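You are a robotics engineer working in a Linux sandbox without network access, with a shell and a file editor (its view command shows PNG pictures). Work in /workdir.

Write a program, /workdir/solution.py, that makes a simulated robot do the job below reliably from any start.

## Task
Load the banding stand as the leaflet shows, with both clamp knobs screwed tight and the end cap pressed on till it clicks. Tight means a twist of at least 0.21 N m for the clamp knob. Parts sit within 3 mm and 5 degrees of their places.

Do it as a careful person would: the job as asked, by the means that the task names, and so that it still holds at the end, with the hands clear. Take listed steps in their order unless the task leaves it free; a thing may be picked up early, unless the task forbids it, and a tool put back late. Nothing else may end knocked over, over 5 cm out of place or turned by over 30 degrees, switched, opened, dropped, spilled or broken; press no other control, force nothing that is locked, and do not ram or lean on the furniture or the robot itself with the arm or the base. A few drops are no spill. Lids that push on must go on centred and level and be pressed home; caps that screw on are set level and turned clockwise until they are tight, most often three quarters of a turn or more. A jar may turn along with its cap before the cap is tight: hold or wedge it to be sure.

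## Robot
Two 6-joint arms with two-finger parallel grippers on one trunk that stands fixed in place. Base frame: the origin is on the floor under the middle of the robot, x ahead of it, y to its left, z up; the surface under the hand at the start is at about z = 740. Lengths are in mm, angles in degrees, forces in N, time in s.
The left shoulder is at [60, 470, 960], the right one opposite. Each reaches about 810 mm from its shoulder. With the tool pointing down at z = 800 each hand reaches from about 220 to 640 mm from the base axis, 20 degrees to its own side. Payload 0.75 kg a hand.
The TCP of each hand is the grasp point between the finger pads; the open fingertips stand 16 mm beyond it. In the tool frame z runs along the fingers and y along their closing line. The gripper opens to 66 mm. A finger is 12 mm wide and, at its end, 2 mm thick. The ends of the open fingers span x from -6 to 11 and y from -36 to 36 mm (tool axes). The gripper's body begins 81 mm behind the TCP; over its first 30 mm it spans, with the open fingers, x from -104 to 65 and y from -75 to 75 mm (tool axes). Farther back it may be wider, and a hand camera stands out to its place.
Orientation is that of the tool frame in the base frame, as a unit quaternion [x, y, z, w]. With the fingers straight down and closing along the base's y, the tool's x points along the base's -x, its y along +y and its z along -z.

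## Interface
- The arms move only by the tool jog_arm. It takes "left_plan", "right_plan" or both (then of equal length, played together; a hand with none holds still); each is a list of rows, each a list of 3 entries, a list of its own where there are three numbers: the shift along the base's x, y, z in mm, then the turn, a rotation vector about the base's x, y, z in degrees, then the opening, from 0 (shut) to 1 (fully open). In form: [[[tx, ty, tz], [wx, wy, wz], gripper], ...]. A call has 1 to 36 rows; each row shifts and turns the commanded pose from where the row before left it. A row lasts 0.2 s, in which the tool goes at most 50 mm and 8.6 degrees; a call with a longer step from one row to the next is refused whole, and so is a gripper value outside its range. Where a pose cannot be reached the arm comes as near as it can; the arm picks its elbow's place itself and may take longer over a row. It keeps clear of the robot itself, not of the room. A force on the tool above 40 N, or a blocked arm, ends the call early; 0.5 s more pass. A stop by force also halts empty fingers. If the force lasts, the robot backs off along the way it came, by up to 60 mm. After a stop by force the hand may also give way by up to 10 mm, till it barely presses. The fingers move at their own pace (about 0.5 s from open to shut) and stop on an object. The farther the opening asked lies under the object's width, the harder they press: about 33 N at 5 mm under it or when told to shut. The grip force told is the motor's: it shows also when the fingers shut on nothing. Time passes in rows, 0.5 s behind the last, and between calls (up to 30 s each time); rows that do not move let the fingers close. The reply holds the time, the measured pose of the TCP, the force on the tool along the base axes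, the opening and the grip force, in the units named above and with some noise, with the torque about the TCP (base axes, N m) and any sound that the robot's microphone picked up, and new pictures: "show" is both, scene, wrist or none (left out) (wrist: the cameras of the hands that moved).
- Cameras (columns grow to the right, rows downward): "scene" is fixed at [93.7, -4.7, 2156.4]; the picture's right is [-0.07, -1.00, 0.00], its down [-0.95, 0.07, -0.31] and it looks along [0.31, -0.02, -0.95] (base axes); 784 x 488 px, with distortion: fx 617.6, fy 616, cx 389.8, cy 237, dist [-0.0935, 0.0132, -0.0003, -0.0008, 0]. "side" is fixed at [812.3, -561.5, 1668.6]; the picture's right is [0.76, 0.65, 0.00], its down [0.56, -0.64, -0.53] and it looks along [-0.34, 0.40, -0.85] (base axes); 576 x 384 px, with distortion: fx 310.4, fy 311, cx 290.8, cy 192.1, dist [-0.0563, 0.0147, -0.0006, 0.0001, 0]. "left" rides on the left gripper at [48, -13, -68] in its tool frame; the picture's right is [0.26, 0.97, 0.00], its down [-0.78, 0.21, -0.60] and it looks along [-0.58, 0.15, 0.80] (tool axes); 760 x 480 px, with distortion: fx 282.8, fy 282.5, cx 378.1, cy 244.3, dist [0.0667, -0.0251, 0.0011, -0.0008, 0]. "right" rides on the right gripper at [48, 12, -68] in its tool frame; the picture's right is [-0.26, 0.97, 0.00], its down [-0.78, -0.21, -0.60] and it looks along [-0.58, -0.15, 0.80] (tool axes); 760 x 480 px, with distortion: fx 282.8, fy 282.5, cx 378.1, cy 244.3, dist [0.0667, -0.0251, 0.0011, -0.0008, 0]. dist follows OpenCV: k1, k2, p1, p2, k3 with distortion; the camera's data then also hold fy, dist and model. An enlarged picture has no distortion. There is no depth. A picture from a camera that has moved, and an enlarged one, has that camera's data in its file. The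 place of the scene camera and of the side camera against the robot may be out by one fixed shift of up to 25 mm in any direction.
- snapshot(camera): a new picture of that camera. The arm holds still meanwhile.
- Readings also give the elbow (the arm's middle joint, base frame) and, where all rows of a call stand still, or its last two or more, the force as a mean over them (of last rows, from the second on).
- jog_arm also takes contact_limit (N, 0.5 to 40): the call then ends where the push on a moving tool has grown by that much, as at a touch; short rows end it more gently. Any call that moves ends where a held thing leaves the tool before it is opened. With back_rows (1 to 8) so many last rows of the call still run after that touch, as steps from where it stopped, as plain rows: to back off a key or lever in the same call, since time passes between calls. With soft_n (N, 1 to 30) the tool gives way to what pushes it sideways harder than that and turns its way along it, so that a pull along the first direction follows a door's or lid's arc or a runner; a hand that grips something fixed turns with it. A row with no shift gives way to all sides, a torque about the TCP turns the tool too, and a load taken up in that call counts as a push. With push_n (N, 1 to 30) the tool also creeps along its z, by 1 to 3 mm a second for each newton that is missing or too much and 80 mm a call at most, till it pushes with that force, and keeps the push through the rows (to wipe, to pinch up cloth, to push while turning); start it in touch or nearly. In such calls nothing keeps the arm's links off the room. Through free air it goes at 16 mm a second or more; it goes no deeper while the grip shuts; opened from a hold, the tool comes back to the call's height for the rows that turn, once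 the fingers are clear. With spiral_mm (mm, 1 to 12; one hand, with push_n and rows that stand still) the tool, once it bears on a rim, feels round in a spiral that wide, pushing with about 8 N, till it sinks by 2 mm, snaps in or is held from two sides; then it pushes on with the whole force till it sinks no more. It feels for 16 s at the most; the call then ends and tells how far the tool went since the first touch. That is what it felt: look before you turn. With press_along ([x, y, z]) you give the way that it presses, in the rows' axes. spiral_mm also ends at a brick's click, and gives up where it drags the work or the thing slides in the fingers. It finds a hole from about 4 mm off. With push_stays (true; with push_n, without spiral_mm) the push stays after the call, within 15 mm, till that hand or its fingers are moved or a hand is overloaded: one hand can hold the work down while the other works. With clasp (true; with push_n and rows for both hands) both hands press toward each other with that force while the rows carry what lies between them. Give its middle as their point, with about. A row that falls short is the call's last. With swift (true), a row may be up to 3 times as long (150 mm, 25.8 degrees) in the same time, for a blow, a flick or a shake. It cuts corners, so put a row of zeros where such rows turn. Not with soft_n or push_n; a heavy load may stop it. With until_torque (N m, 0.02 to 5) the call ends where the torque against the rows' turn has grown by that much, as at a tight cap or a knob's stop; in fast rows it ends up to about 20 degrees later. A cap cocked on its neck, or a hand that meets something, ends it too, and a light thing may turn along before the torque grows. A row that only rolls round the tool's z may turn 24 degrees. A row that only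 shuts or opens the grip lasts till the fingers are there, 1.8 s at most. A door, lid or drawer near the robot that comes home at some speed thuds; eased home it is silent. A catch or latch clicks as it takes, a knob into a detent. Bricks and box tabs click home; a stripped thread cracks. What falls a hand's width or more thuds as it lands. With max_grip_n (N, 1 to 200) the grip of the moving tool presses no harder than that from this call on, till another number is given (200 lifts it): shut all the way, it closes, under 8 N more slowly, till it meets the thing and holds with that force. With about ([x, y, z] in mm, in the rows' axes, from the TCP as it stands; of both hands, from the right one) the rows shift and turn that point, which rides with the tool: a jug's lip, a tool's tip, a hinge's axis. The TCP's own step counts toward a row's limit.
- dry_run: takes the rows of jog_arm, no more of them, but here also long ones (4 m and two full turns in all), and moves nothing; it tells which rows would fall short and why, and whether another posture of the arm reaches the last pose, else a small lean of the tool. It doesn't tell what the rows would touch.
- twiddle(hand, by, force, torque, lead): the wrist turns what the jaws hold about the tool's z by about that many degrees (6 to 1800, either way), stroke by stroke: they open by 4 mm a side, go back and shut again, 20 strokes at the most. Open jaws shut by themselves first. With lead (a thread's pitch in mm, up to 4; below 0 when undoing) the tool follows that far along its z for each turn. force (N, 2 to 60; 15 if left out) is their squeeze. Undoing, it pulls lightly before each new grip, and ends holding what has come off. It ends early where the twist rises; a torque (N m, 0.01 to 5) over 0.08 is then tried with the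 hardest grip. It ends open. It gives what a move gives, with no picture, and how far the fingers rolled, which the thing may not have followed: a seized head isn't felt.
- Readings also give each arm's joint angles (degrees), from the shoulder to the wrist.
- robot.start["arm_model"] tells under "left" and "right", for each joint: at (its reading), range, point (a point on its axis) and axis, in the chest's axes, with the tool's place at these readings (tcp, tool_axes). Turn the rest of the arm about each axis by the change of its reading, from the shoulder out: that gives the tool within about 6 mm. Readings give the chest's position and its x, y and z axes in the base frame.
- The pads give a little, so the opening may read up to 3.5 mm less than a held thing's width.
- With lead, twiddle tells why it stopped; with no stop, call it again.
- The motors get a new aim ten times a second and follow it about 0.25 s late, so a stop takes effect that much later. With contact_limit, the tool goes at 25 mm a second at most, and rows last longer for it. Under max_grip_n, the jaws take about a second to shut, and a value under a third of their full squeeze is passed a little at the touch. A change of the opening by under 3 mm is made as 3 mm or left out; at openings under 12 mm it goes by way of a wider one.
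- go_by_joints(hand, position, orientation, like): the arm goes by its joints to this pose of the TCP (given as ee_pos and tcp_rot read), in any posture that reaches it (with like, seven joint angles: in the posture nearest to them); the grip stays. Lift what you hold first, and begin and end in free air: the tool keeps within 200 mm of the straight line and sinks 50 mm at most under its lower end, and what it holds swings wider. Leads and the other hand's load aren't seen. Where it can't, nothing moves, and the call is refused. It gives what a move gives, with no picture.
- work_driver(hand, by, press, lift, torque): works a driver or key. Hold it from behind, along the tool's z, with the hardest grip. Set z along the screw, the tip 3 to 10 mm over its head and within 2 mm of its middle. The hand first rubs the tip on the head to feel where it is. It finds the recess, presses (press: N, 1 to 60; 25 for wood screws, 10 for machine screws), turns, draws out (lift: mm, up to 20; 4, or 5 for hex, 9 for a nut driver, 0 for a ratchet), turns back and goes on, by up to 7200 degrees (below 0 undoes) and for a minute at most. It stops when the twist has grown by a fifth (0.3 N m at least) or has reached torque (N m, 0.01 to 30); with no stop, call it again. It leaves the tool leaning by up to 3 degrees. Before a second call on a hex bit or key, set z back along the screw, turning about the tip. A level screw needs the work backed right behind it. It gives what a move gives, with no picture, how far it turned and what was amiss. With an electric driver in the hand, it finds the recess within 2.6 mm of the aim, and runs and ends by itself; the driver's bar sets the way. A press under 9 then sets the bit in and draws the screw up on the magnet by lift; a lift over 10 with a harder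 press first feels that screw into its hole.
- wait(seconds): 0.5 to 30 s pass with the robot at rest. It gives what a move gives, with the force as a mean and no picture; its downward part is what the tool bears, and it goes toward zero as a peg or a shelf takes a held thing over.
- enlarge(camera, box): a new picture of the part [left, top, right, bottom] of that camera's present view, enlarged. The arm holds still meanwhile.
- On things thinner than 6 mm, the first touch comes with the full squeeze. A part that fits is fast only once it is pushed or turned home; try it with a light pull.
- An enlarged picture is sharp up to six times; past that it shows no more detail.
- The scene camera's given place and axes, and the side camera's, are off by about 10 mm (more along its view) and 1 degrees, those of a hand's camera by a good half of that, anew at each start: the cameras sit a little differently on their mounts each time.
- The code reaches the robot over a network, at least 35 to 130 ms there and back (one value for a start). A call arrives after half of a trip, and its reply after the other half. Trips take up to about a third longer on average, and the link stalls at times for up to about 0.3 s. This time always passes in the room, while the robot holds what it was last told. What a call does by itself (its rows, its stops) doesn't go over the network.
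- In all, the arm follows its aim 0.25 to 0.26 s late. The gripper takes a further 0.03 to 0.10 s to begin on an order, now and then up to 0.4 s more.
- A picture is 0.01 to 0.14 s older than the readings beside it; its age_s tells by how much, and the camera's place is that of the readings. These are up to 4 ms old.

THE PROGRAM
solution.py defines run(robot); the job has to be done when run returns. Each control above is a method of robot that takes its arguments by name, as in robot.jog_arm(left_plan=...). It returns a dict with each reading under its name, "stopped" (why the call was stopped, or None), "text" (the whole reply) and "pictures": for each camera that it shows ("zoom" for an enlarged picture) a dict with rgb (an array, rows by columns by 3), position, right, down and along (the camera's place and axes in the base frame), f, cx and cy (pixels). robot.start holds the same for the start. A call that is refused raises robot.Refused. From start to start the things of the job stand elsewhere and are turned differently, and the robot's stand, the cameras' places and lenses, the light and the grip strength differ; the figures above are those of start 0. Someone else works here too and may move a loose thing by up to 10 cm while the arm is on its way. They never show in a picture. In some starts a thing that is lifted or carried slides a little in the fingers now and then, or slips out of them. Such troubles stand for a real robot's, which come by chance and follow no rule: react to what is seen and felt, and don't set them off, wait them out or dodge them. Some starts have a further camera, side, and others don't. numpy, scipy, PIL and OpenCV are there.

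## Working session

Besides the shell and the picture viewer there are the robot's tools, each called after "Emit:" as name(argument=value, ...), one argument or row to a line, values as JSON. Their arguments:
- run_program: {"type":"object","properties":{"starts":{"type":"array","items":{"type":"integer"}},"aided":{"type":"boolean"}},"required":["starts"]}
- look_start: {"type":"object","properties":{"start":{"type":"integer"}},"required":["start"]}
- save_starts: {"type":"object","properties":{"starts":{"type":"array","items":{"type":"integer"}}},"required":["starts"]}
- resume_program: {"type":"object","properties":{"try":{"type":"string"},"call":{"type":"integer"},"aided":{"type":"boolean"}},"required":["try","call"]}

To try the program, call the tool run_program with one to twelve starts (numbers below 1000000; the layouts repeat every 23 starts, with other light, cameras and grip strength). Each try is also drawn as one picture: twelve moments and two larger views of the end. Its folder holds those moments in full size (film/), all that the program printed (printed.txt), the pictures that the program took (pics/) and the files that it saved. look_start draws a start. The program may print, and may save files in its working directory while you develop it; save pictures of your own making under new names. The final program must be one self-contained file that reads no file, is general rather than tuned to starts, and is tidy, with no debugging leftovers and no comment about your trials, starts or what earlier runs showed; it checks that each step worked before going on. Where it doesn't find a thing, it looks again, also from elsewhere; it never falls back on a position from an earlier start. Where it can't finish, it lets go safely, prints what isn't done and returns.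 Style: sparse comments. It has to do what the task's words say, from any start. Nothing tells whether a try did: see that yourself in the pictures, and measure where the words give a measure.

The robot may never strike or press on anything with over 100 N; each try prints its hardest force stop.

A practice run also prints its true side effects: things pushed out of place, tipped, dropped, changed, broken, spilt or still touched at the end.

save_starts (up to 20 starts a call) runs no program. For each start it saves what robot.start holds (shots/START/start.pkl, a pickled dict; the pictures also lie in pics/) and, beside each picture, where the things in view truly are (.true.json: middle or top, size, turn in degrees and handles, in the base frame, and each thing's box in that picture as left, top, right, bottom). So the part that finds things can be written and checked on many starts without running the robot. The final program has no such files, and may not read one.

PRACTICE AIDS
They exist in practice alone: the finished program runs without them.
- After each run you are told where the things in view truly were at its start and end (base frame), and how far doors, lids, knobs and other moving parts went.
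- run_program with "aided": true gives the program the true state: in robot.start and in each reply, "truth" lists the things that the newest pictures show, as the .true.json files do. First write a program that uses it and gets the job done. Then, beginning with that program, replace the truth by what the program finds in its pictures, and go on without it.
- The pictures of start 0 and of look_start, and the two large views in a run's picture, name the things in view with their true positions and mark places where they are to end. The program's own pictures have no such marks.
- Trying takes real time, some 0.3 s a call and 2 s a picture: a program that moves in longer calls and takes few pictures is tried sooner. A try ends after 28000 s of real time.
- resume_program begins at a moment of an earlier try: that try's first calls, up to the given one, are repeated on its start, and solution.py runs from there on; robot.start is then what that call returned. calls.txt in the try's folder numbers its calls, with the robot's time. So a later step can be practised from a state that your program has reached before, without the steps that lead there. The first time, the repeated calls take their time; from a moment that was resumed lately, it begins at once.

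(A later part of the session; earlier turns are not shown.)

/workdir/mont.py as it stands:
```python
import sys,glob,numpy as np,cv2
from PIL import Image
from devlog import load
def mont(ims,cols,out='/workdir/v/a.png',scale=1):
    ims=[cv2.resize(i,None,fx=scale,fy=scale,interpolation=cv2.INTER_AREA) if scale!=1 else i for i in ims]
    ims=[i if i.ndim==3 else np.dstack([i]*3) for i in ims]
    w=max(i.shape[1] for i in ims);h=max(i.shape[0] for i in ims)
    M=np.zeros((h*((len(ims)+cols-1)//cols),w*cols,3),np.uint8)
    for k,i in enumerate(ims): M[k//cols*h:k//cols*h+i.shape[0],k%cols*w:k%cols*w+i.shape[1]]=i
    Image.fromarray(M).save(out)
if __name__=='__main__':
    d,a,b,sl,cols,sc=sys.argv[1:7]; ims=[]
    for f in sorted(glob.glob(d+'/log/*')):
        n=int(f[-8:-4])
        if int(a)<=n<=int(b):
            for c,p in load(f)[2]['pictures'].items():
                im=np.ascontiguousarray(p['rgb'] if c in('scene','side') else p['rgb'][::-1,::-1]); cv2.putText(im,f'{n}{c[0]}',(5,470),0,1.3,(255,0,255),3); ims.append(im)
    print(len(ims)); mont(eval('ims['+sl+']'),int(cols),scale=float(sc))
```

```bash
cd /workdir && ls && wc -l lib/*.py && cat build.py devlog.py devtail.py ed.py dev.py
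```

```text
build.py
cal.pkl
dev.py
devlog.py
devtail.py
ed.py
fake.py
lib
m.py
mont.py
old
pics
runs
shots
solution.py
src
start0
t1.py
t2.py
t3.py
t4.py
t5.py
t6.py
v
  137 lib/a_geom.py
  173 lib/b_shapes.py
  363 lib/c_vision.py
  139 lib/d_arm.py
  218 lib/e_scene.py
  228 lib/f_plan.py
  292 lib/g_job.py
 1550 total
import sys,glob,re
src=''.join(open(f).read() for f in sorted(glob.glob('/workdir/lib/*.py')))
a=sys.argv[1:]
if a[:1]==['final']: src=''.join(l for l in src.splitlines(True) if not l.rstrip().endswith('#D'))
else:
    src=src.replace('import collections\n','import os; os.environ["OPENBLAS_NUM_THREADS"]="1"\nimport collections\n',1)
    src+=open('/workdir/devlog.py').read()+open('/workdir/devtail.py').read()+f'RESUME={(a[0],int(a[1])) if a else None}\n'
    if len(a)>2: src+=open(a[2]).read()
compile(src,'solution.py','exec'); open('/workdir/solution.py','w').write(src)
import os, pickle, time, cv2, numpy as np
class Rec:
    def __init__(s, robot, first=0):
        s._r=robot; s.start=robot.start; s.Refused=robot.Refused; s.n=first; os.makedirs('log',exist_ok=True); s.truth={}
        s._save('start',{},robot.start)
    def _save(s,name,k,r):
        e=dict(r); e['pictures']={c:{**p,'rgb':cv2.imencode('.png',p['rgb'],[cv2.IMWRITE_PNG_COMPRESSION,1])[1]} for c,p in r.get('pictures',{}).items()}
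        pickle.dump((name,k,e),open(f'log/{s.n:04d}.pkl','wb')); s.last=r
    def __getattr__(s,name):
        if name.startswith('_'): raise AttributeError(name)
        def f(**k):
            r=getattr(s._r,name)(**k); s.n+=1; s._save(name,k,r); return r
        return f
def load(path):
    name,k,e=pickle.load(open(path,'rb'))
    for p in e['pictures'].values(): p['rgb']=cv2.imdecode(p['rgb'],cv2.IMREAD_COLOR)
    return name,k,e
class End(BaseException): pass
class Replay:
    class Refused(Exception): pass
    def __init__(s,d,n=0):
        s.d=d; s.n=n; s.start=s.last=load(f'{d}/log/{n:04d}.pkl')[2]
    def __getattr__(s,name):
        if name.startswith('_'): raise AttributeError(name)
        def f(**k):
            s.n+=1; p=f'{s.d}/log/{s.n:04d}.pkl'
            if not os.path.exists(p): raise End('end of log')
            nm,k0,e=load(p)
            if nm!=name or k0.get('show')!=k.get('show'): raise End(f'diverged at {s.n}: {nm} vs {name}')
            s.last=e; return e
        return f

# ======== practice only
import os, sys, pickle, time, traceback
np.set_printoptions(precision=1, suppress=True, linewidth=220)
cv2.setNumThreads(1)
_R = None; _LOG = None
def log(*a):
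    print(getattr(_R, 'n', ''), *a, file=_LOG, flush=True)
class _P(pickle.Pickler):
    def persistent_id(s, o):
        if o is _R and o is not None: return ('robot',)
        if isinstance(o, type) and globals().get(o.__name__) is o and o.__module__ == Job.__module__: return ('cls', o.__name__)
        if isinstance(o, Round):
            for k, v in SHAPES.items():
                if v is o: return ('shape', k)
class _U(pickle.Unpickler):
    def persistent_load(s, p): return _R if p[0] == 'robot' else globals()[p[1]] if p[0] == 'cls' else SHAPES[p[1]]
def checkpoint(job, tag, extra=None):
    log('==== CHECKPOINT', tag, 't', _R.last.get('t'), 'cpu', round(time.process_time()))
    if _LOG: _P(open(f'ck{_R.n}.pkl', 'wb')).dump((job, {k: v for k, v in (extra or {}).items() if k != 'self'}))
def restore(d, n): return _U(open(f'/workdir/runs/{d}/ck{n}.pkl', 'rb')).load()
def run(robot):
    global _R, _LOG
    _LOG = open('out.txt', 'w'); _R = Rec(robot, RESUME[1] if RESUME else 0)
    try:
        job, extra = restore(*RESUME) if RESUME else (Job(_R), {})
        if 'experiment' in globals(): experiment(job, _R, **extra)
        else: job.work()
        log('END t', _R.last.get('t'), 'cpu', round(time.process_time()))
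    except Exception:
        log(traceback.format_exc()); print(traceback.format_exc()[-300:])
import glob
def rep(a,b,n=1):
    hits=[f for f in glob.glob('/workdir/lib/*.py') if a in open(f).read()]
    assert len(hits)==1,(len(hits),a[:80])
    s=open(hits[0]).read(); assert n==0 or s.count(a)==n,(s.count(a),a[:80]); open(hits[0],'w').write(s.replace(a,b))
def between(a,z,b):
    hits=[f for f in glob.glob('/workdir/lib/*.py') if a in open(f).read()]
    assert len(hits)==1,(len(hits),a[:80])
    s=open(hits[0]).read(); assert s.count(a)==1,a; i=s.index(a); j=s.index(z,i+1) if z else len(s); open(hits[0],'w').write(s[:i]+b+s[j:])
import glob,json,time,sys,os
os.environ['OMP_NUM_THREADS']=os.environ['OPENBLAS_NUM_THREADS']='1'
for _f in sorted(glob.glob('/workdir/lib/*.py')): exec(compile(open(_f).read(),_f,'exec'))
from devlog import *
exec(open("/workdir/devtail.py").read())
from mont import mont
cv2.setNumThreads(1)
np.set_printoptions(precision=2,suppress=True,linewidth=200)
def rgb_of(v): return ((v.tones/3000.)**2-12).clip(0,255).astype(np.uint8)
def overlay(v,bodies,k=1,crop=None,others=None,gamma=.75):
    im=cv2.resize((255*(rgb_of(v)/255)**gamma).astype(np.uint8),None,fx=k,fy=k,interpolation=cv2.INTER_CUBIC)
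    for b in bodies:
        for u in Sighting(v,b,bodies if others is None else others).pixels: cv2.circle(im,tuple(np.rint((u+.5)*k-.5).astype(int)),1 if k>1 else 0,(255,0,255),-1)
    if crop is not None:
        u=(v.project(crop[0])*k).astype(int); w=crop[1]; im=cv2.getRectSubPix(im,(2*w,2*w),tuple(map(float,u)))
    return np.ascontiguousarray(im[::-1,::-1])
def survey_data(d,last=56):
    R=Replay(d); arms={h:Arm(R,h) for h in SHOULDER}; views=[]; T={}
    for n in range(3,last):
        nm,k,r=load(f'{d}/log/{n:04d}.pkl')
        if 'left_ee_pos' in r:
            for a in arms.values(): a.note(r)
        for t in r.get('truth',[]): T[t['name'],tuple(np.round(np.array(t['centre'])/20))]=t
        for c,p in r['pictures'].items():
            if c in arms: views.append(View(arms[c],p))
    return list(arms.values()),views,list(T.values())
def err(b,T):
    name=b.name or ('stand base' if b.shape is STAND else 'hub board')
    t=min((t for t in T if all(w in t['name'] for w in name.split())),key=lambda t:norm(t['centre'][:2]-b.middle[:2]))
    return b.middle-t['centre'],(b.tilt-t['tilt'] if b.name else wrap(heading(b.pose[:3,0])-t['yaw']))
```

```bash
cd /workdir && cat lib/a_geom.py lib/b_shapes.py
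```

```text
"""Loads the banding stand as its leaflet shows. Lengths are in mm, angles in degrees."""
import collections
import copy
import functools
import itertools
import math

import cv2
import numpy as np
from scipy.optimize import least_squares
from scipy.spatial import ConvexHull
from scipy.spatial.transform import Rotation

DEG = math.pi / 180
UP = np.array([0.0, 0.0, 1.0])
TABLE = 740.0


class Trouble(Exception):
    """A step did not work out."""


# ---------------------------------------------------------------- poses

def unit(v):
    v = np.asarray(v, float)
    return v / (np.linalg.norm(v, axis=-1, keepdims=True) + 1e-12)


def norm(v):
    return float(np.linalg.norm(v))


def wrap(angle):
    return (angle + 180) % 360 - 180


def heading(v):
    return math.atan2(v[1], v[0]) / DEG


def angle_between(a, b):
    return math.acos(min(1.0, max(-1.0, float(unit(a) @ unit(b))))) / DEG


def shift(x=0.0, y=0.0, z=0.0):
    pose = np.eye(4)
    pose[:3, 3] = x, y, z
    return pose


def turn(x=0.0, y=0.0, z=0.0):
    pose = np.eye(4)
    pose[:3, :3] = cv2.Rodrigues(np.array([x, y, z], float) * DEG)[0]
    return pose


def turn_about(point, vector):
    return shift(*point) @ turn(*vector) @ shift(*-np.asarray(point))


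def rotation_vector(pose):
    return Rotation.from_matrix(pose[:3, :3]).as_rotvec() / DEG


def inverse(pose):
    out = np.eye(4)
    out[:3, :3] = pose[:3, :3].T
    out[:3, 3] = -pose[:3, 3] @ pose[:3, :3]
    return out


def apply(pose, points):
    return np.asarray(points, float) @ pose[:3, :3].T + pose[:3, 3]


def step_between(a, b):
    return b[:3, 3] - a[:3, 3], rotation_vector(b @ inverse(a))


def blend(a, b, share):
    move, spin = step_between(a, b)
    return shift(*share * move) @ turn_about(a[:3, 3], share * spin) @ a


def aligning(a, b):
    """Rotation vector that turns direction a into direction b."""
    axis = np.cross(a, b)
    if norm(axis) < 1e-9:
        axis = np.cross(a, [0.6, 0.8, 0.0])
    return unit(axis) * angle_between(a, b)


# ---------------------------------------------------------------- arm geometry

SHOULDER = {"left": np.array([60.0, 470.0, 960.0]), "right": np.array([60.0, -470.0, 960.0])}
UPPER_ARM = np.array([59.55, 0.0, 300.0])
FOREARM, HAND = 300.0, 199.75
JOINT_LOW = np.array([-170, -100, 28, -168, 11, -168])
JOINT_HIGH = np.array([170, 68, 170, 168, 120, 168])
FULL_OPENING = 66.0


def arm_frames(side, q):
    upper = shift(*SHOULDER[side]) @ turn(z=q[0]) @ turn(y=q[1])
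    elbow = upper @ shift(*UPPER_ARM) @ turn(y=q[2] - 90)
    wrist = elbow @ shift(x=FOREARM) @ turn(x=q[3]) @ turn(y=q[4]) @ turn(x=q[5])
    return elbow, wrist, wrist @ shift(x=HAND) @ turn(y=90)


def forward(side, q):
    return arm_frames(side, q)[2]


def solve_joints(side, tool, flipped=False):
    w = tool[:3, 3] - tool[:3, 2] * HAND - SHOULDER[side]
    upper, reach = math.hypot(UPPER_ARM[0], UPPER_ARM[2]), math.sqrt(w @ w)
    if not 60 < reach < upper + FOREARM:
        return None
    rise = math.asin(w[2] / reach) / DEG
    at_shoulder = math.acos((upper ** 2 + reach ** 2 - FOREARM ** 2) / (2 * upper * reach)) / DEG
    at_wrist = math.acos((FOREARM ** 2 + reach ** 2 - upper ** 2) / (2 * FOREARM * reach)) / DEG
    waist, pitch = heading(w), at_wrist - rise
    shoulder = 90 - rise - at_shoulder - math.atan2(UPPER_ARM[0], UPPER_ARM[2]) / DEG
    m = (turn(z=waist) @ turn(y=pitch))[:3, :3].T @ tool[:3, :3]
    bend = math.acos(min(1.0, max(-1.0, m[0, 2]))) / DEG
    twist, roll = math.atan2(m[1, 2], -m[2, 2]) / DEG, math.atan2(m[0, 1], -m[0, 0]) / DEG
    if flipped:
        twist, bend, roll = wrap(twist + 180), -bend, wrap(roll + 180)
    return np.array([waist, shoulder, pitch + 90 - shoulder, twist, bend, roll])


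def tool_pose(point, azimuth, lean):
    """Fingers down, then leaned so that they point towards the azimuth; the camera is behind."""
    return shift(*point) @ turn(z=azimuth) @ turn(y=180 - lean)


# ---------------------------------------------------------------- shapes

def ring(radius, z, spacing):
    count = int(np.clip(2 * math.pi * radius / spacing, 8, 72))
    a = (np.arange(count) + 0.5) * 2 * math.pi / count
    c, s = np.cos(a), np.sin(a)
    return np.stack([radius * c, radius * s, 0 * a + z, -s, c, 0 * a], 1)


def segment(a, b, spacing):
    a, b = np.array(a, float), np.array(b, float)
    count = int(np.clip(norm(b - a) / spacing, 2, 48))
    points = a + (np.arange(count)[:, None] + 0.5) / count * (b - a)
    return np.hstack([points, np.tile(unit(b - a), (count, 1))])


def behind_hull(points, eye, planes, grow):
    start = points @ planes[:, :3].T + planes[:, 3] - grow
    rate = (eye - points) @ planes[:, :3].T + 1e-9
    cut = -start / rate
    return np.where(rate < 0, cut, 0).max(1, initial=0) < np.where(rate > 0, cut, 1).min(1, initial=1)


class Round:
    """A turned shape with its origin in the middle of its underside. Outlines are rows of point and tangent."""

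    def __init__(self, profile, bore=0.0, colour=None, marks=()):
        self.profile, self.bore, self.colour = profile, bore, colour
        self.radius, self.height = np.max(profile, 0).astype(float)
        self.middle = np.array([0, 0, self.height / 2])
        self.extent = math.hypot(self.radius, self.height / 2)
        self.rings = list(profile) + [(r, z) for r in (bore, *marks) if r for z in (0, self.height)]
        pairs = [(a, b) for a, b in zip(profile, profile[1:]) if b[1] > a[1]]
        self.walls = [(a[0], a[1], b[1]) for a, b in pairs if a[0] == b[0]]
        self.solids = np.array([(min(a[0], b[0]), a[1], b[1]) for a, b in pairs], float)
        self.reversible = np.allclose([(r, self.height - z) for r, z in profile[::-1]], profile)

    def hides(self, points, eye, grow=-0.15):
        radius, low, high = (self.solids + [grow, -grow, grow]).T[:, :, None]
        d = eye - points + 1e-7
        a, b = (d[:, :2] ** 2).sum(1), (points[:, :2] * d[:, :2]).sum(1)
        root = np.sqrt(np.maximum(b * b - a * ((points[:, :2] ** 2).sum(1) - radius ** 2), 0))
        u, v = (low - points[:, 2]) / d[:, 2], (high - points[:, 2]) / d[:, 2]
        enter = np.maximum((-b - root) / a, np.minimum(u, v)).clip(0)
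        leave = np.minimum((-b + root) / a, np.maximum(u, v)).clip(None, 1)
        return (enter < leave).any(0)

    def outline(self, eye, spacing):
        lines = [ring(r, z, spacing) for r, z in self.rings]
        for (r, low, high), sign in itertools.product(self.walls, (-1, 1)):
            if norm(eye[:2]) > r:
                a = heading(eye) * DEG + sign * math.acos(r / norm(eye[:2]))
                x, y = r * math.cos(a), r * math.sin(a)
                lines.append(segment([x, y, low], [x, y, high], spacing))
        lines = np.vstack(lines)
        return lines[~self.hides(lines[:, :3], eye)]

    @functools.cache
    def skin(self, spacing):
        path = [(self.bore, 0), *self.profile, (self.bore, self.height)]
        spots = np.vstack([segment([*a, 0], [*b, 0], spacing) for a, b in zip(path, path[1:])])
        return np.vstack([ring(r, z, spacing)[:, :3] for r, z in spots[:, :2]])


class Slab:
    """A plate with upright pins."""
    colour = None

    def __init__(self, size, pins):
        self.half, self.height = np.array(size[:2]) / 2, size[2]
        self.pins = [(pin, np.array([x, y, size[2]], float)) for pin, x, y in pins]
        self.corners = np.array([[-1, -1], [1, -1], [1, 1], [-1, 1]]) * self.half
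        self.middle = np.array([0.0, 0.0, size[2]])
        self.extent = norm(self.half) + 20

    def with_pin(self, pin, at):
        slab = copy.copy(self)
        slab.pins = self.pins + [(pin, at)]
        return slab

    def hides(self, points, eye, grow=-0.15):
        return np.any([pin.hides(points - at, eye - at, grow) for pin, at in self.pins], 0)

    def outline(self, eye, spacing):
        lines = []
        for a, b in zip(self.corners, np.roll(self.corners, -1, 0)):
            lines.append(segment([*a, self.height], [*b, self.height], 1.5 * spacing))
            if (eye[:2] - a) @ unit(a + b) > 0.25 * eye[2]:
                lines.append(segment([*a, 0], [*b, 0], 3 * spacing))
        for pin, at in self.pins:
            nearness = norm(eye - at - pin.middle) / norm(eye)
            lines.append(pin.outline(eye - at, spacing * nearness) + [*at, 0, 0, 0])
        lines = np.vstack(lines)
        return lines[~self.hides(lines[:, :3], eye)]

    def skin(self, spacing):
        sides = zip(self.corners, np.roll(self.corners, -1, 0))
        rim = [segment([*a, self.height], [*b, self.height], spacing)[:, :3] for a, b in sides]
        return np.vstack(rim + [pin.skin(spacing) + at for pin, at in self.pins])


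def tube(radius, height, bore, colour, marks=()):
    return Round([(radius, 0), (radius, height)], bore, colour, marks)


def hub(height, colour):
    return Round([(29, 0), (29, 8), (18.3, 8), (18.3, height - 3), (15.3, height)], 5.5, colour)


def threaded_post(length):
    return Round([(5, 0), (5, length - 12.5), (4, length - 11.5), (4, length - 1.3), (2.7, length)])


# hue, hue tolerance, saturation range, brightness range relative to the table
RED = (0, 12, 0.5, 1, 0.45, 9)
ORANGE = (24, 9, 0.62, 1, 0.5, 9)
TAN = (31, 10, 0.33, 0.62, 0.45, 9)
YELLOW = (45, 9, 0.48, 1, 0.6, 9)
GREEN = (133, 22, 0.45, 1, 0.3, 9)
BLUE = (216, 14, 0.45, 1, 0.45, 9)
WHITE = (0, 180, 0, 0.22, 1.3, 9)
PALE = (0, 180, 0, 0.22, 1.1, 9)
CARDBOARD = (33, 16, 0.25, 0.8, 0, 9)
BLACK = (0, 180, 0, 0.3, 0, 0.75)

STAND = Slab((300, 110, 12), [(threaded_post(133.5), -100, 0), (Round([(4, 0), (4, 108.7), (2.7, 110)]), 0, 0),
                              (threaded_post(85.5), 100, 0)])
BOARDS = [Slab((260, 180, 8), [(Round([(3.5, 0), (3.5, 18)]), x, 45)]) for x in (-90, 90)]
SHAPES = {
    "brake disc": tube(22, 8, 5.5, RED),
    "yellow hub": hub(24, YELLOW),
    "blue hub": Round([(15.3, 0), (18.3, 3), (18.3, 16), (29, 16), (29, 24)], 5.5, BLUE),
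    "green hub": hub(32, GREEN),
    "guide roller": tube(11, 100, 4.5, ORANGE),
    "film reel": tube(28, 100, 19, PALE, [22.5]),
    "paper roll": tube(28, 30, 19, TAN),
    "keeper disc": tube(29, 8, 5.5, WHITE),
    "clamp knob": Round([(9, 0), (9, 3), (15.7, 3), (15.7, 15)], 4.2, BLACK),
    "end cap": Round([(9, 0), (9, 12), (5, 15)], 0, BLACK),
    "spacer sleeve": tube(11, 30, 5.5, None),
}

FINGER = np.array([[8.3, 0, 16], [-2, 0, 16], [8.3, 1.5, 16], [-2, 1.5, 16], [17, 20, -27], [17, 3, -27],
                   [-21, 4, -34], [-15, 22, -30], [-24, 6, -62], [-24, 30, -62], [20, 6, -62], [20, 30, -62]])
KNUCKLE = np.array([[17, 3, -27], [17, 20, -27]]
                   + [[x, y, z] for x, z in ((27, -38), (27, -52), (20, -62), (0, -45)) for y in (3, 28)])


def box(x, y, z):
    return np.array(list(itertools.product(x, y, z)), float)


def planes_of(corners):
    return np.unique(ConvexHull(corners).equations.round(6), axis=0)


class Fingers:
    colour, middle, extent = None, np.zeros(3), 90.0

    def __init__(self, width):
        self.width = width
        self.pieces = [(piece + [0, width / 2, 0]) * [1, sign, 1] for sign in (-1, 1) for piece in (FINGER, KNUCKLE)]
        self.planes = [planes_of(piece) for piece in self.pieces]

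    def hides(self, points, eye, grow):
        return np.any([behind_hull(points, eye, planes, grow) for planes in self.planes], 0)

    def outline(self, eye, spacing):
        corners = np.array([[16.2, 18.1, -24], [8.3, 0.14, 16], [-2, 0, 16], [-19.5, 4.67, -34]]) + [0, self.width / 2, 0]
        chains = corners * [1, -1, 1], corners[::-1]
        return np.vstack([segment(a, b, 1.5 * spacing) for chain in chains for a, b in zip(chain, chain[1:])])
```

```bash
cd /workdir && cat lib/c_vision.py lib/d_arm.py
```

```text
# ---------------------------------------------------------------- pictures and outline fitting

class Unknown:
    def __init__(self, spread):
        self.spread = np.array(spread, float)
        self.x = np.zeros(len(spread))


class Body:
    """A shape at an adjustable pose, given in the base frame or, while held, in the tool frame."""

    def __init__(self, shape, pose, spread=(30, 30, 0.1, 0.05, 0.05, 5), name="", held=False):
        self.shape, self.name, self.held = shape, name, held
        self.place(pose, spread)

    def place(self, pose, spread=None):
        self.origin = pose
        self.change = Unknown(self.change.spread if spread is None else spread)

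    def locate(self):
        x = self.change.x
        return shift(*x[:3]) @ turn_about(apply(self.origin, self.shape.middle), x[3:]) @ self.origin

    pose = property(locate)

    @property
    def middle(self):
        return apply(self.origin, self.shape.middle) + self.change.x[:3]

    @property
    def tilt(self):
        return angle_between(self.pose[:3, 2], UP)


def camera_pose(picture):
    pose = shift(*picture["position"])
    u, _, v = np.linalg.svd(np.array([picture[k] for k in ("right", "down", "along")], float).T)
    pose[:3, :3] = u @ v
    return pose


class View:
    """One picture of a hand camera."""

    def __init__(self, arm, picture):
        self.arm, self.fingers = arm, Fingers(arm.width)
        self.reading = solve_joints(arm.side, camera_pose(picture) @ inverse(arm.mount), arm.reading[4] < 0)
        self.load = gravity_load(arm.side, self.reading)
        self.slack = Unknown([0.4, 0.4, 0.4, 0.12, 0.12, 0.12])
        self.focal = np.array([picture["f"], picture.get("fy", picture["f"])])
        self.centre = np.array([picture["cx"], picture["cy"]])
        self.dist = np.array(picture.get("dist", np.zeros(5)), float)
        rgb = np.ascontiguousarray(picture["rgb"], np.uint8)
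        self.size = np.array(rgb.shape[1::-1])
        self.hsv = cv2.cvtColor(cv2.GaussianBlur(rgb, (0, 0), 1.0), cv2.COLOR_RGB2HSV_FULL)
        tones = cv2.GaussianBlur(np.sqrt(rgb.astype(np.float32) + 12), (0, 0), 0.8) * 3000
        self.tones = tones.astype(np.uint16)
        gx, gy = cv2.Sobel(tones, -1, 1, 0, scale=0.125), cv2.Sobel(tones, -1, 0, 1, scale=0.125)
        xx, yy, xy = (cv2.transform(a * b, np.ones((1, 3))) for a, b in ((gx, gx), (gy, gy), (gx, gy)))
        self.noise = math.sqrt(np.median(xx[::3, ::3])) * 1.15 + 12
        gain = 127 * self.strength(np.sqrt(xx + yy)) / (xx + yy + 1)
        self.edges = np.dstack([(xx - yy) * gain, 2 * xy * gain]).astype(np.int8)
        self.update()

    def strength(self, slope):
        excess = np.maximum(slope / self.noise - 1.5, 0)
        return excess / (excess + 3)

    def locate(self):
        x = self.slack.x
        tool = self.arm.forward(self.reading + self.arm.offset.x + self.arm.flex.x * self.load)
        return shift(*x[:3]) @ tool @ turn(*x[3:]) @ self.arm.lens()

    def update(self):
        self.pose, self.lens = self.locate(), self.arm.lens()
        self.tool = self.pose @ inverse(self.lens)

    def distortion(self, x, y):
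        k1, k2, p1, p2, k3 = self.dist
        r2 = np.minimum(x * x + y * y, 2.9)
        swell = r2 * (k1 + r2 * (k2 + r2 * k3))
        return x * swell + 2 * p1 * x * y + p2 * (r2 + 2 * x * x), y * swell + p1 * (r2 + 2 * y * y) + 2 * p2 * x * y

    def project(self, points, pose=None):
        pose = self.pose if pose is None else pose
        local = (points - pose[:3, 3]) @ pose[:3, :3]
        depth = np.maximum(local[..., 2], 1e-3)
        x, y = np.clip(local[..., 0] / depth, -3, 3), np.clip(local[..., 1] / depth, -3, 3)
        dx, dy = self.distortion(x, y)
        return np.stack([x + dx, y + dy], -1) * self.focal + self.centre

    def ray(self, pixel):
        seen = ideal = (np.asarray(pixel) - self.centre) / self.focal
        for _ in range(10):
            ideal = seen - self.distortion(*ideal)
        return unit([*ideal, 1])

    def inside(self, pixels, margin=4):
        return ((pixels > margin) & (pixels < self.size - 1 - margin)).all(-1)

    def sample(self, image, pixels):
        at = np.clip(np.rint(pixels).astype(int), 0, self.size - 1)
        return image[at[..., 1], at[..., 0]]

    def coloured(self, hsv, colour):
        hue, tolerance, pale, vivid, dark, bright = colour
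        s, v = hsv[..., 1], hsv[..., 2]
        hues = np.abs(wrap(np.arange(256) * 360 / 256 - hue)) <= tolerance
        return hues[hsv[..., 0]] & (s >= 255 * pale) & (s <= 255 * vivid) & (v >= min(dark * self.arm.level, 235)) \
            & (v <= bright * self.arm.level)

    def clear_area(self):
        mask = np.ones(self.size[::-1], np.uint8)
        for piece in self.fingers.pieces:
            shares = np.linspace(0, 1, 12)[:, None, None, None]
            points = (piece[:, None] * shares + piece * (1 - shares)).reshape(-1, 3)
            points = points[apply(inverse(self.lens), points)[:, 2] > 4]
            cv2.fillConvexPoly(mask, cv2.convexHull(self.project(points, self.lens).astype(np.int32)), 0)
        return cv2.erode(mask, np.ones((9, 9), np.uint8), borderValue=0) > 0


class Sighting:
    """The visible outline of a body in a view."""

    def __init__(self, view, body, others=(), spacing=4.0):
        self.view, self.body, self.others = view, body, others
        self.camera = view.lens if body.held else view.pose
        pose, eye = body.pose, self.camera[:3, 3]
        self.scale = view.focal[0] / norm(body.middle - eye)
        lines = body.shape.outline(apply(inverse(pose), eye), spacing / self.scale)
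        shown = self.shows(apply(pose, lines[:, :3]))
        self.share, self.count = shown.mean(), int(shown.sum())
        self.points = apply(pose, lines[shown, :3])
        self.pixels = view.project(self.points, self.camera)
        along = unit(view.project(self.points + 0.05 * lines[shown, 3:] @ pose[:3, :3].T, self.camera) - self.pixels)
        self.normals = np.stack([-along[:, 1], along[:, 0]], 1)
        self.facing = np.stack([along[:, 1] ** 2 - along[:, 0] ** 2, -2 * along.prod(1)], 1)
        self.flow = (view.project(self.points + 0.05 * np.eye(3)[:, None], self.camera) - self.pixels) / 0.05

    def shows(self, points):
        view, body = self.view, self.body
        shown = view.inside(view.project(points, self.camera))
        if isinstance(body.shape, Fingers) or not shown.any():
            return shown
        parent = view.tool if body.held else np.eye(4)
        points, eye = apply(parent, points), view.pose[:3, 3]
        shown &= ~view.fingers.hides(apply(inverse(view.tool), points), view.lens[:3, 3], 1.0)
        here = apply(parent, body.middle) - eye
        for other in self.others:
            frame = view.tool if other.held else np.eye(4)
            there = apply(frame, other.middle) - eye
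            overlap = 1.2 * (body.shape.extent / norm(here) + other.shape.extent / norm(there))
            if other is not body and norm(here / norm(here) - there / norm(there)) < overlap:
                local = inverse(frame @ other.pose)
                shown &= ~other.shape.hides(apply(local, points), apply(local, eye), 0.6 if other.held else -0.5)
        return shown

    def find_edges(self, reach):
        """Distance along each normal to the likeliest edge, and that edge's strength."""
        step = max(0.5, reach / 6)
        offsets = np.arange(-int((2.2 * reach + 2) / step), int((2.2 * reach + 2) / step) + 1) * step
        across = self.pixels[:, None] + offsets[:, None] * self.normals[:, None]
        aside = 1.5 * self.normals[:, None, ::-1] * [1, -1]
        tones = sum(cv2.remap(self.view.tones, (across + k * aside).astype(np.float32), None, cv2.INTER_CUBIC,
                              borderMode=cv2.BORDER_REPLICATE) / np.float32(3) for k in (-1, 0, 1))
        slope = np.linalg.norm(tones[:, 2:] - tones[:, :-2], axis=-1) / (2 * step)
        before, here, after, offsets = slope[:, :-2], slope[:, 1:-1], slope[:, 2:], offsets[2:-2]
        strength = self.view.strength(here) * ((here > before) & (here >= after))
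        best = np.arange(self.count), (strength * np.exp(-0.5 * (offsets / reach) ** 2)).argmax(1)
        bend = np.minimum(before[best] - 2 * here[best] + after[best], -1e-6)
        return offsets[best[1]] + step * np.clip(0.5 * (before[best] - after[best]) / bend, -0.5, 0.5), strength[best]

    def support(self):
        tolerance = math.hypot(0.8, 0.3 * self.scale)
        miss, strength = self.find_edges(1.5 * tolerance)
        found = unit(self.view.sample(self.view.edges, self.pixels + miss[:, None] * self.normals))
        parallel = np.clip((found * self.facing).sum(1) * 2 - 0.8, 0, 1)
        return float(np.mean(np.minimum(strength * 1.6, 1) * parallel * np.exp(-0.5 * (miss / tolerance) ** 2)))

    def colour_share(self):
        shape, pose = self.body.shape, self.body.pose
        skin = shape.skin(shape.extent / 4)
        points = apply(pose, skin[~shape.hides(skin, apply(inverse(pose), self.camera[:3, 3]))])
        pixels = self.view.project(points[self.shows(points)], self.camera)
        return self.view.coloured(self.view.sample(self.view.hsv, pixels), shape.colour).sum() / max(len(pixels), 1)

    def shifted_support(self, shifts):
        pixels = self.pixels + np.tensordot(shifts, self.flow, 1)
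        return (self.view.sample(self.view.edges, pixels) * self.facing).sum((1, 2)) / (127 * self.count)


def sightings_of(pairs, others=(), spacing=4.0):
    return [s for s in (Sighting(view, body, others, spacing) for view, body in pairs) if s.count >= 8]


def fit_outlines(pairs, unknowns, reaches, others=()):
    """Adjusts the unknowns until the outlines lie on picture edges, sought within each reach in turn."""
    ends = np.cumsum([len(u.x) for u in unknowns])
    stiffness = 1 / np.concatenate([u.spread for u in unknowns]) ** 2

    def twists(locate, depends):
        out = np.zeros((6, ends[-1]))
        for unknown, end in zip(unknowns, ends):
            if unknown in depends:
                back = inverse(locate())
                for i in range(len(unknown.x)):
                    unknown.x[i] += 1e-4
                    d = locate() @ back / 1e-4
                    unknown.x[i] -= 1e-4
                    out[:, end - len(unknown.x) + i] = *d[:3, 3], d[2, 1], d[0, 2], d[1, 0]
        return out

    for reach in reaches:
        terms, cameras = [], {}
        bodies = {body: twists(body.locate, [body.change]) for body in {body for _, body in pairs}}
        for s in sightings_of(pairs, others):
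            view, arm, held = s.view, s.view.arm, s.body.held
            if (view, held) not in cameras:
                cameras[view, held] = twists(arm.lens if held else view.locate, [*arm.errors, arm.eye, view.slack])
            pixels = max(1.3, reach * s.scale)
            miss, strength = s.find_edges(pixels)
            pull = (s.flow * s.normals).sum(-1).T
            weight = strength * min(1, 60 / s.count) / (0.5 + (0.25 * s.scale) ** 2)
            terms.append((np.hstack([pull, np.cross(s.points, pull)]), bodies[s.body] - cameras[view, held],
                          miss, weight, 0.5 * pixels))
        x = np.concatenate([u.x for u in unknowns])
        step = np.zeros_like(x)
        for power in (1, 1, 2, 2):
            normal, gradient = np.diag(stiffness), -stiffness * x
            for slope, twist, miss, weight, width in terms:
                weighted = slope.T * weight / (1 + ((slope @ (twist @ step) - miss) / width) ** 2) ** power
                normal += twist.T @ (weighted @ slope @ twist)
                gradient += twist.T @ (weighted @ miss)
            step = np.linalg.solve(normal, gradient)
        for unknown, end in zip(unknowns, ends):
            unknown.x += step[end - len(unknown.x):end]
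        for view in {view for view, _ in pairs}:
            view.update()


def match_quality(body, views, others=()):
    """From 0 to 1, how well the views bear the body out by outline and by colour."""
    seen = sightings_of([(view, body) for view in views], others)
    weights = np.array([s.share for s in seen])
    if weights.sum() < 0.1:
        return 0.0
    outline = np.average([s.support() for s in seen], weights=weights)
    if body.shape.colour is None:
        return outline
    return outline * min(1.0, 0.3 + 1.4 * np.average([s.colour_share() for s in seen], weights=weights))


def slide_to_edges(body, views, reach, others=(), step=1.5):
    """Shifts a body, level or else along the finger pads, to where most of its outline meets edges."""
    ticks = np.arange(-reach, reach + 0.01, step)
    shifts = np.array(list(itertools.product(ticks, ticks, [0.0])))[:, [0, 2, 1] if body.held else [0, 1, 2]]
    seen = sightings_of([(view, body) for view in views], others, 5.0)
    if not seen:
        return 0.0
    score = sum(s.share * s.shifted_support(shifts) for s in seen) / (sum(s.share for s in seen) + 0.2)
    body.place(shift(*shifts[score.argmax()]) @ body.pose)
    return score.max()


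def best_views(views, point, count):
    def worth(view):
        pixel, eye = view.project(point), view.pose[:3, 3]
        covered = view.fingers.hides(apply(inverse(view.tool), [point]), view.lens[:3, 3], 2.0)[0]
        return 0.0 if covered or not view.inside(pixel, 15) else 1 / norm(point - eye)
    rated = sorted(((worth(view), view) for view in views), key=lambda pair: -pair[0])
    return [view for value, view in rated[:count] if value > 0]


# ---------------------------------------------------------------- calibration

WORK_LOW, WORK_HIGH = np.array([230.0, -700.0]), np.array([750.0, 700.0])
LANDMARKS = "brake disc", "yellow hub", "blue hub", "green hub", "guide roller", "paper roll", "keeper disc"


def table_grid(step, z):
    x, y = (np.arange(low, high, step) for low, high in zip(WORK_LOW, WORK_HIGH))
    return np.stack([*np.meshgrid(x, y, indexing="ij"), np.full((len(x), len(y)), z)], -1)


def table_level(views):
    values = []
    for view in views:
        pixels = view.project(table_grid(15, TABLE)[5:-5, 12:-12])
        values.append(view.sample(view.hsv, pixels)[view.sample(view.clear_area, pixels)][:, 2])
    return float(np.median(np.concatenate(values)))


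def calibrate_lens(arm, views):
    """Finds how the camera sits on the hand from the dark outline of the fingers."""
    pairs = [(view, Body(view.fingers, np.eye(4), held=True)) for view in views if view.fingers.width > 15]
    ticks = np.arange(-18, 18.1, 1.5)
    shifts, score = np.array(list(itertools.product(ticks, repeat=3))), 0
    for view, body in pairs[::2]:
        lines = body.shape.outline(None, 3.0)
        shade = cv2.GaussianBlur(np.log(view.tones.mean(2, dtype=np.float32)), (0, 0), 2.5)
        slope = np.dstack([-cv2.Sobel(shade, -1, 0, 1), cv2.Sobel(shade, -1, 1, 0)]) / 8
        along = unit(view.project(lines[:, :3] + lines[:, 3:], arm.mount) - view.project(lines[:, :3], arm.mount))
        pixels = view.project(lines[:, :3] - shifts[:, None], arm.mount)
        score += np.tanh((view.sample(slope, pixels) * along).sum(-1) / 0.025).mean(1)
    arm.eye.x[:3] = shifts[score.argmax()]
    for view in views:
        view.update()
    fit_outlines(pairs, [arm.eye], [1.2, 0.8, 0.5, 0.4])
    for view in views:
        view.update()


def colour_spots(view, shape):
    """Directions, in the camera's frame, of the patches that have a part's colour and size."""
    mask = view.coloured(view.hsv, shape.colour).astype(np.uint8)
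    clear, spots = view.clear_area, []
    size = math.sqrt(shape.radius ** 2 * 0.75 + shape.radius * shape.height * 0.3)
    for contour in cv2.findContours(cv2.medianBlur(mask, 3), cv2.RETR_EXTERNAL, cv2.CHAIN_APPROX_NONE)[0]:
        m = cv2.moments(cv2.convexHull(contour))
        if m["m00"] < 40 or view.sample(clear, contour[:, 0]).mean() < 0.9:
            continue
        ray = view.ray([m["m10"] / m["m00"], m["m01"] / m["m00"]])
        way = view.pose[:3, :3] @ ray
        distance = (TABLE + 8 + shape.height / 2 - view.pose[2, 3]) / min(way[2], -0.01)
        point = view.pose[:3, 3] + way * distance
        radius = math.sqrt(m["m00"] / math.pi * ray[2] ** 3) * distance / view.focal[0]
        if 0.65 < radius / size < 1.4 and np.all((point[:2] > WORK_LOW) & (point[:2] < WORK_HIGH)):
            spots.append((view, ray, point))
    return spots


def calibrate_by_colours(arms, views):
    """A first estimate of the joints' misreadings, from coloured parts seen in many views."""
    def miss(spot, point):
        view, ray, _ = spot
        return (view.pose[:3, :3] @ ray - unit(point - view.pose[:3, 3])) / DEG

    marks, groups = [], []
    for name in LANDMARKS:
        spots = [spot for view in views for spot in colour_spots(view, SHAPES[name])]
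        group = max(([s for s in spots if norm(miss(s, spot[2])) < 10] for spot in spots), key=len, default=[])
        if len(group) >= 3:
            marks.append(np.median([s[2] for s in group], 0))
            groups.append(group)
    if len(marks) < 3:
        raise Trouble("too few parts in sight to calibrate the arms")

    def residuals(x):
        for arm, offset in zip(arms, x[:12].reshape(2, 6)):
            arm.offset.x = offset.copy()
        for view in views:
            view.update()
        moves = x[12:].reshape(-1, 3)
        misses = [miss(spot, mark + move) / 0.5 for mark, move, group in zip(marks, moves, groups) for spot in group]
        return np.concatenate([*misses, *(arm.offset.x / arm.offset.spread for arm in arms), *(moves / [60, 60, 4])])

    x = np.zeros(12 + 3 * len(marks))
    for loss, scale in (("soft_l1", 3.0), ("cauchy", 2.0)):
        x = least_squares(residuals, x, loss=loss, f_scale=scale, x_scale=[1] * 12 + [8] * (len(x) - 12), max_nfev=10).x
    residuals(x)


# ---------------------------------------------------------------- arm control

PLAY = np.array([0.15, 0.73, 0.48, 0.28, 0.35, 0.28])
LEAST_STEP = np.array([0.08, 0.1, 0.15, 0.3, 0.2, 0.3])
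RUN_UP = np.array([0.5, 1.0, 1.4, 1.5, 1.6, 1.5])
SAG = np.array([0.0, 1.2, 0.65, 0.0, 0.0, 0.0])


def gravity_load(side, q):
    elbow, wrist, _ = arm_frames(side, q)
    mass = apply(wrist, [70, 0, 0])
    axes = [UP, elbow[:3, 1], elbow[:3, 1], elbow[:3, 0], (wrist @ turn(x=-q[5]))[:3, 1], UP]
    pivots = [SHOULDER[side], SHOULDER[side], elbow[:3, 3]] + [wrist[:3, 3]] * 3
    return (np.cross(UP, mass - pivots) * axes).sum(1) / 500


def swing(start, end):
    count = max(1, math.ceil(np.max(np.abs(end - start) / [3.5, 3.5, 5, 7, 7, 7])))
    return [start + (end - start) * (i + 1) / count for i in range(count)]


def within_limits(q):
    return q is not None and np.all((q > JOINT_LOW) & (q < JOINT_HIGH))


class Arm:
    """Works in true joint angles and allows for misreadings, sag and friction."""

    def __init__(self, robot, side):
        self.robot, self.side = robot, side
        self.offset = Unknown([2, 1, 1, 4, 3, 4])
        self.flex = Unknown([0.01, 0.4, 0.6, 1.5, 1.5, 0.01])
        self.footing = Unknown([3, 3, 4, 0.4, 0.4])
        self.errors = [self.offset, self.flex, self.footing]
        self.eye = Unknown([8, 8, 8, 0.6, 0.6, 0.6])
        self.play = np.zeros(6)
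        self.opening, self.level, self.held = FULL_OPENING, 110.0, None
        self.note(robot.start)
        self.aim = self.command_for(self.q)
        picture = robot.snapshot(camera=side)["pictures"][side]
        self.mount = inverse(forward(side, self.reading)) @ camera_pose(picture)

    def note(self, reply):
        key = self.side + "_"
        tool = shift(*reply[key + "ee_pos"])
        tool[:3, :3] = Rotation.from_quat(reply[key + "tcp_rot"]).as_matrix()
        self.reading = solve_joints(self.side, tool, reply[key + "joint angles"][5] < 0)
        self.width = reply[key + "width"]
        self.force = np.array(reply[key + "contact_force"])
        self.torque = np.array(reply[key + "wrist_torque"])
        self.text = reply["text"]

    def misreading(self, q):
        return self.offset.x + self.flex.x * gravity_load(self.side, q)

    @property
    def q(self):
        return self.reading + self.misreading(self.reading)

    @property
    def tool(self):
        return self.forward(self.q)

    def base(self):
        return shift(*self.footing.x[:3]) @ turn_about(SHOULDER[self.side], [*self.footing.x[3:], 0])

    def forward(self, q):
        return self.base() @ forward(self.side, q)

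    def solve(self, tool):
        return solve_joints(self.side, inverse(self.base()) @ tool)

    def lens(self):
        return shift(*self.eye.x[:3]) @ self.mount @ turn(*self.eye.x[3:])

    def command_for(self, q):
        return forward(self.side, q - self.misreading(q) - SAG * gravity_load(self.side, q) + self.play)

    def rows_to(self, goal):
        move, spin = step_between(self.aim, goal)
        count = max(1, math.ceil(max(norm(move) / 48, norm(spin) / 8.3)))
        self.aim = goal
        return [[(move / count).tolist(), (spin / count).tolist(), self.opening / FULL_OPENING]] * count

    def follow(self, path, rest=0, touching=False, **options):
        rows, before = [], self.q
        idle = np.abs(np.array([before, *path]) - before).max(0) < LEAST_STEP
        path = [np.where(idle, before, q) for q in path]
        if path:
            self.play[idle] = np.clip(self.play, -PLAY / 2, PLAY / 2)[idle]
        for last, q in zip([before] + path, path):
            self.play = np.clip(self.play + 8 * (q - last), -PLAY, PLAY)
            rows += self.rows_to(self.command_for(q))
        rows += self.rows_to(self.aim) * rest
        for first in range(0, len(rows), 36):
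            reply = self.robot.jog_arm(**{self.side + "_plan": rows[first:first + 36]}, show="none", **options)
            self.note(reply)
            if reply["stopped"]:
                break
        if reply["stopped"] or not touching:
            self.aim = self.command_for(self.q)
        if reply["stopped"]: log("STOP", reply["stopped"][:130])  #D
        if self.held and self.width < GRIPS[self.held.name].width - 9:
            raise Trouble(f"the {self.held.name} slipped out of the fingers")
        return reply["stopped"]

    def move(self, path, rest=0):
        if self.follow(path, rest):
            raise Trouble("the arm was stopped on its way")

    def grip(self, opening, **options):
        self.opening = float(np.clip(opening, 0, FULL_OPENING))
        self.follow([], rest=1, touching=True, **options)

    def look(self):
        return View(self, self.robot.snapshot(camera=self.side)["pictures"][self.side])

    def magnify(self, view, point, times):
        half = view.size / (2 * times)
        middle = np.clip(view.project(point), half, view.size - half)
        frame = [int(edge) for edge in (*middle - half, *middle + half)]
        return View(self, self.robot.enlarge(camera=self.side, box=frame)["pictures"]["zoom"])

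    def line(self, goal, pace=20.0, start=None):
        start = self.tool if start is None else start
        move, spin = step_between(start, goal)
        count = max(1, math.ceil(max(norm(move) / pace, norm(spin) / 6)))
        path = [self.solve(blend(start, goal, (i + 1) / count)) for i in range(count)]
        if any(q is None for q in path):
            raise Trouble("a pose is out of reach")
        return path

    def run_up(self, goal):
        q = self.solve(goal)
        way = q - self.solve(shift(z=12) @ goal)
        way = np.where(way < -0.01, -1, 1) * np.maximum(np.abs(way), RUN_UP)
        return [q - way * share for share in (1, 1, 0.6, 0.25, 0)]
```

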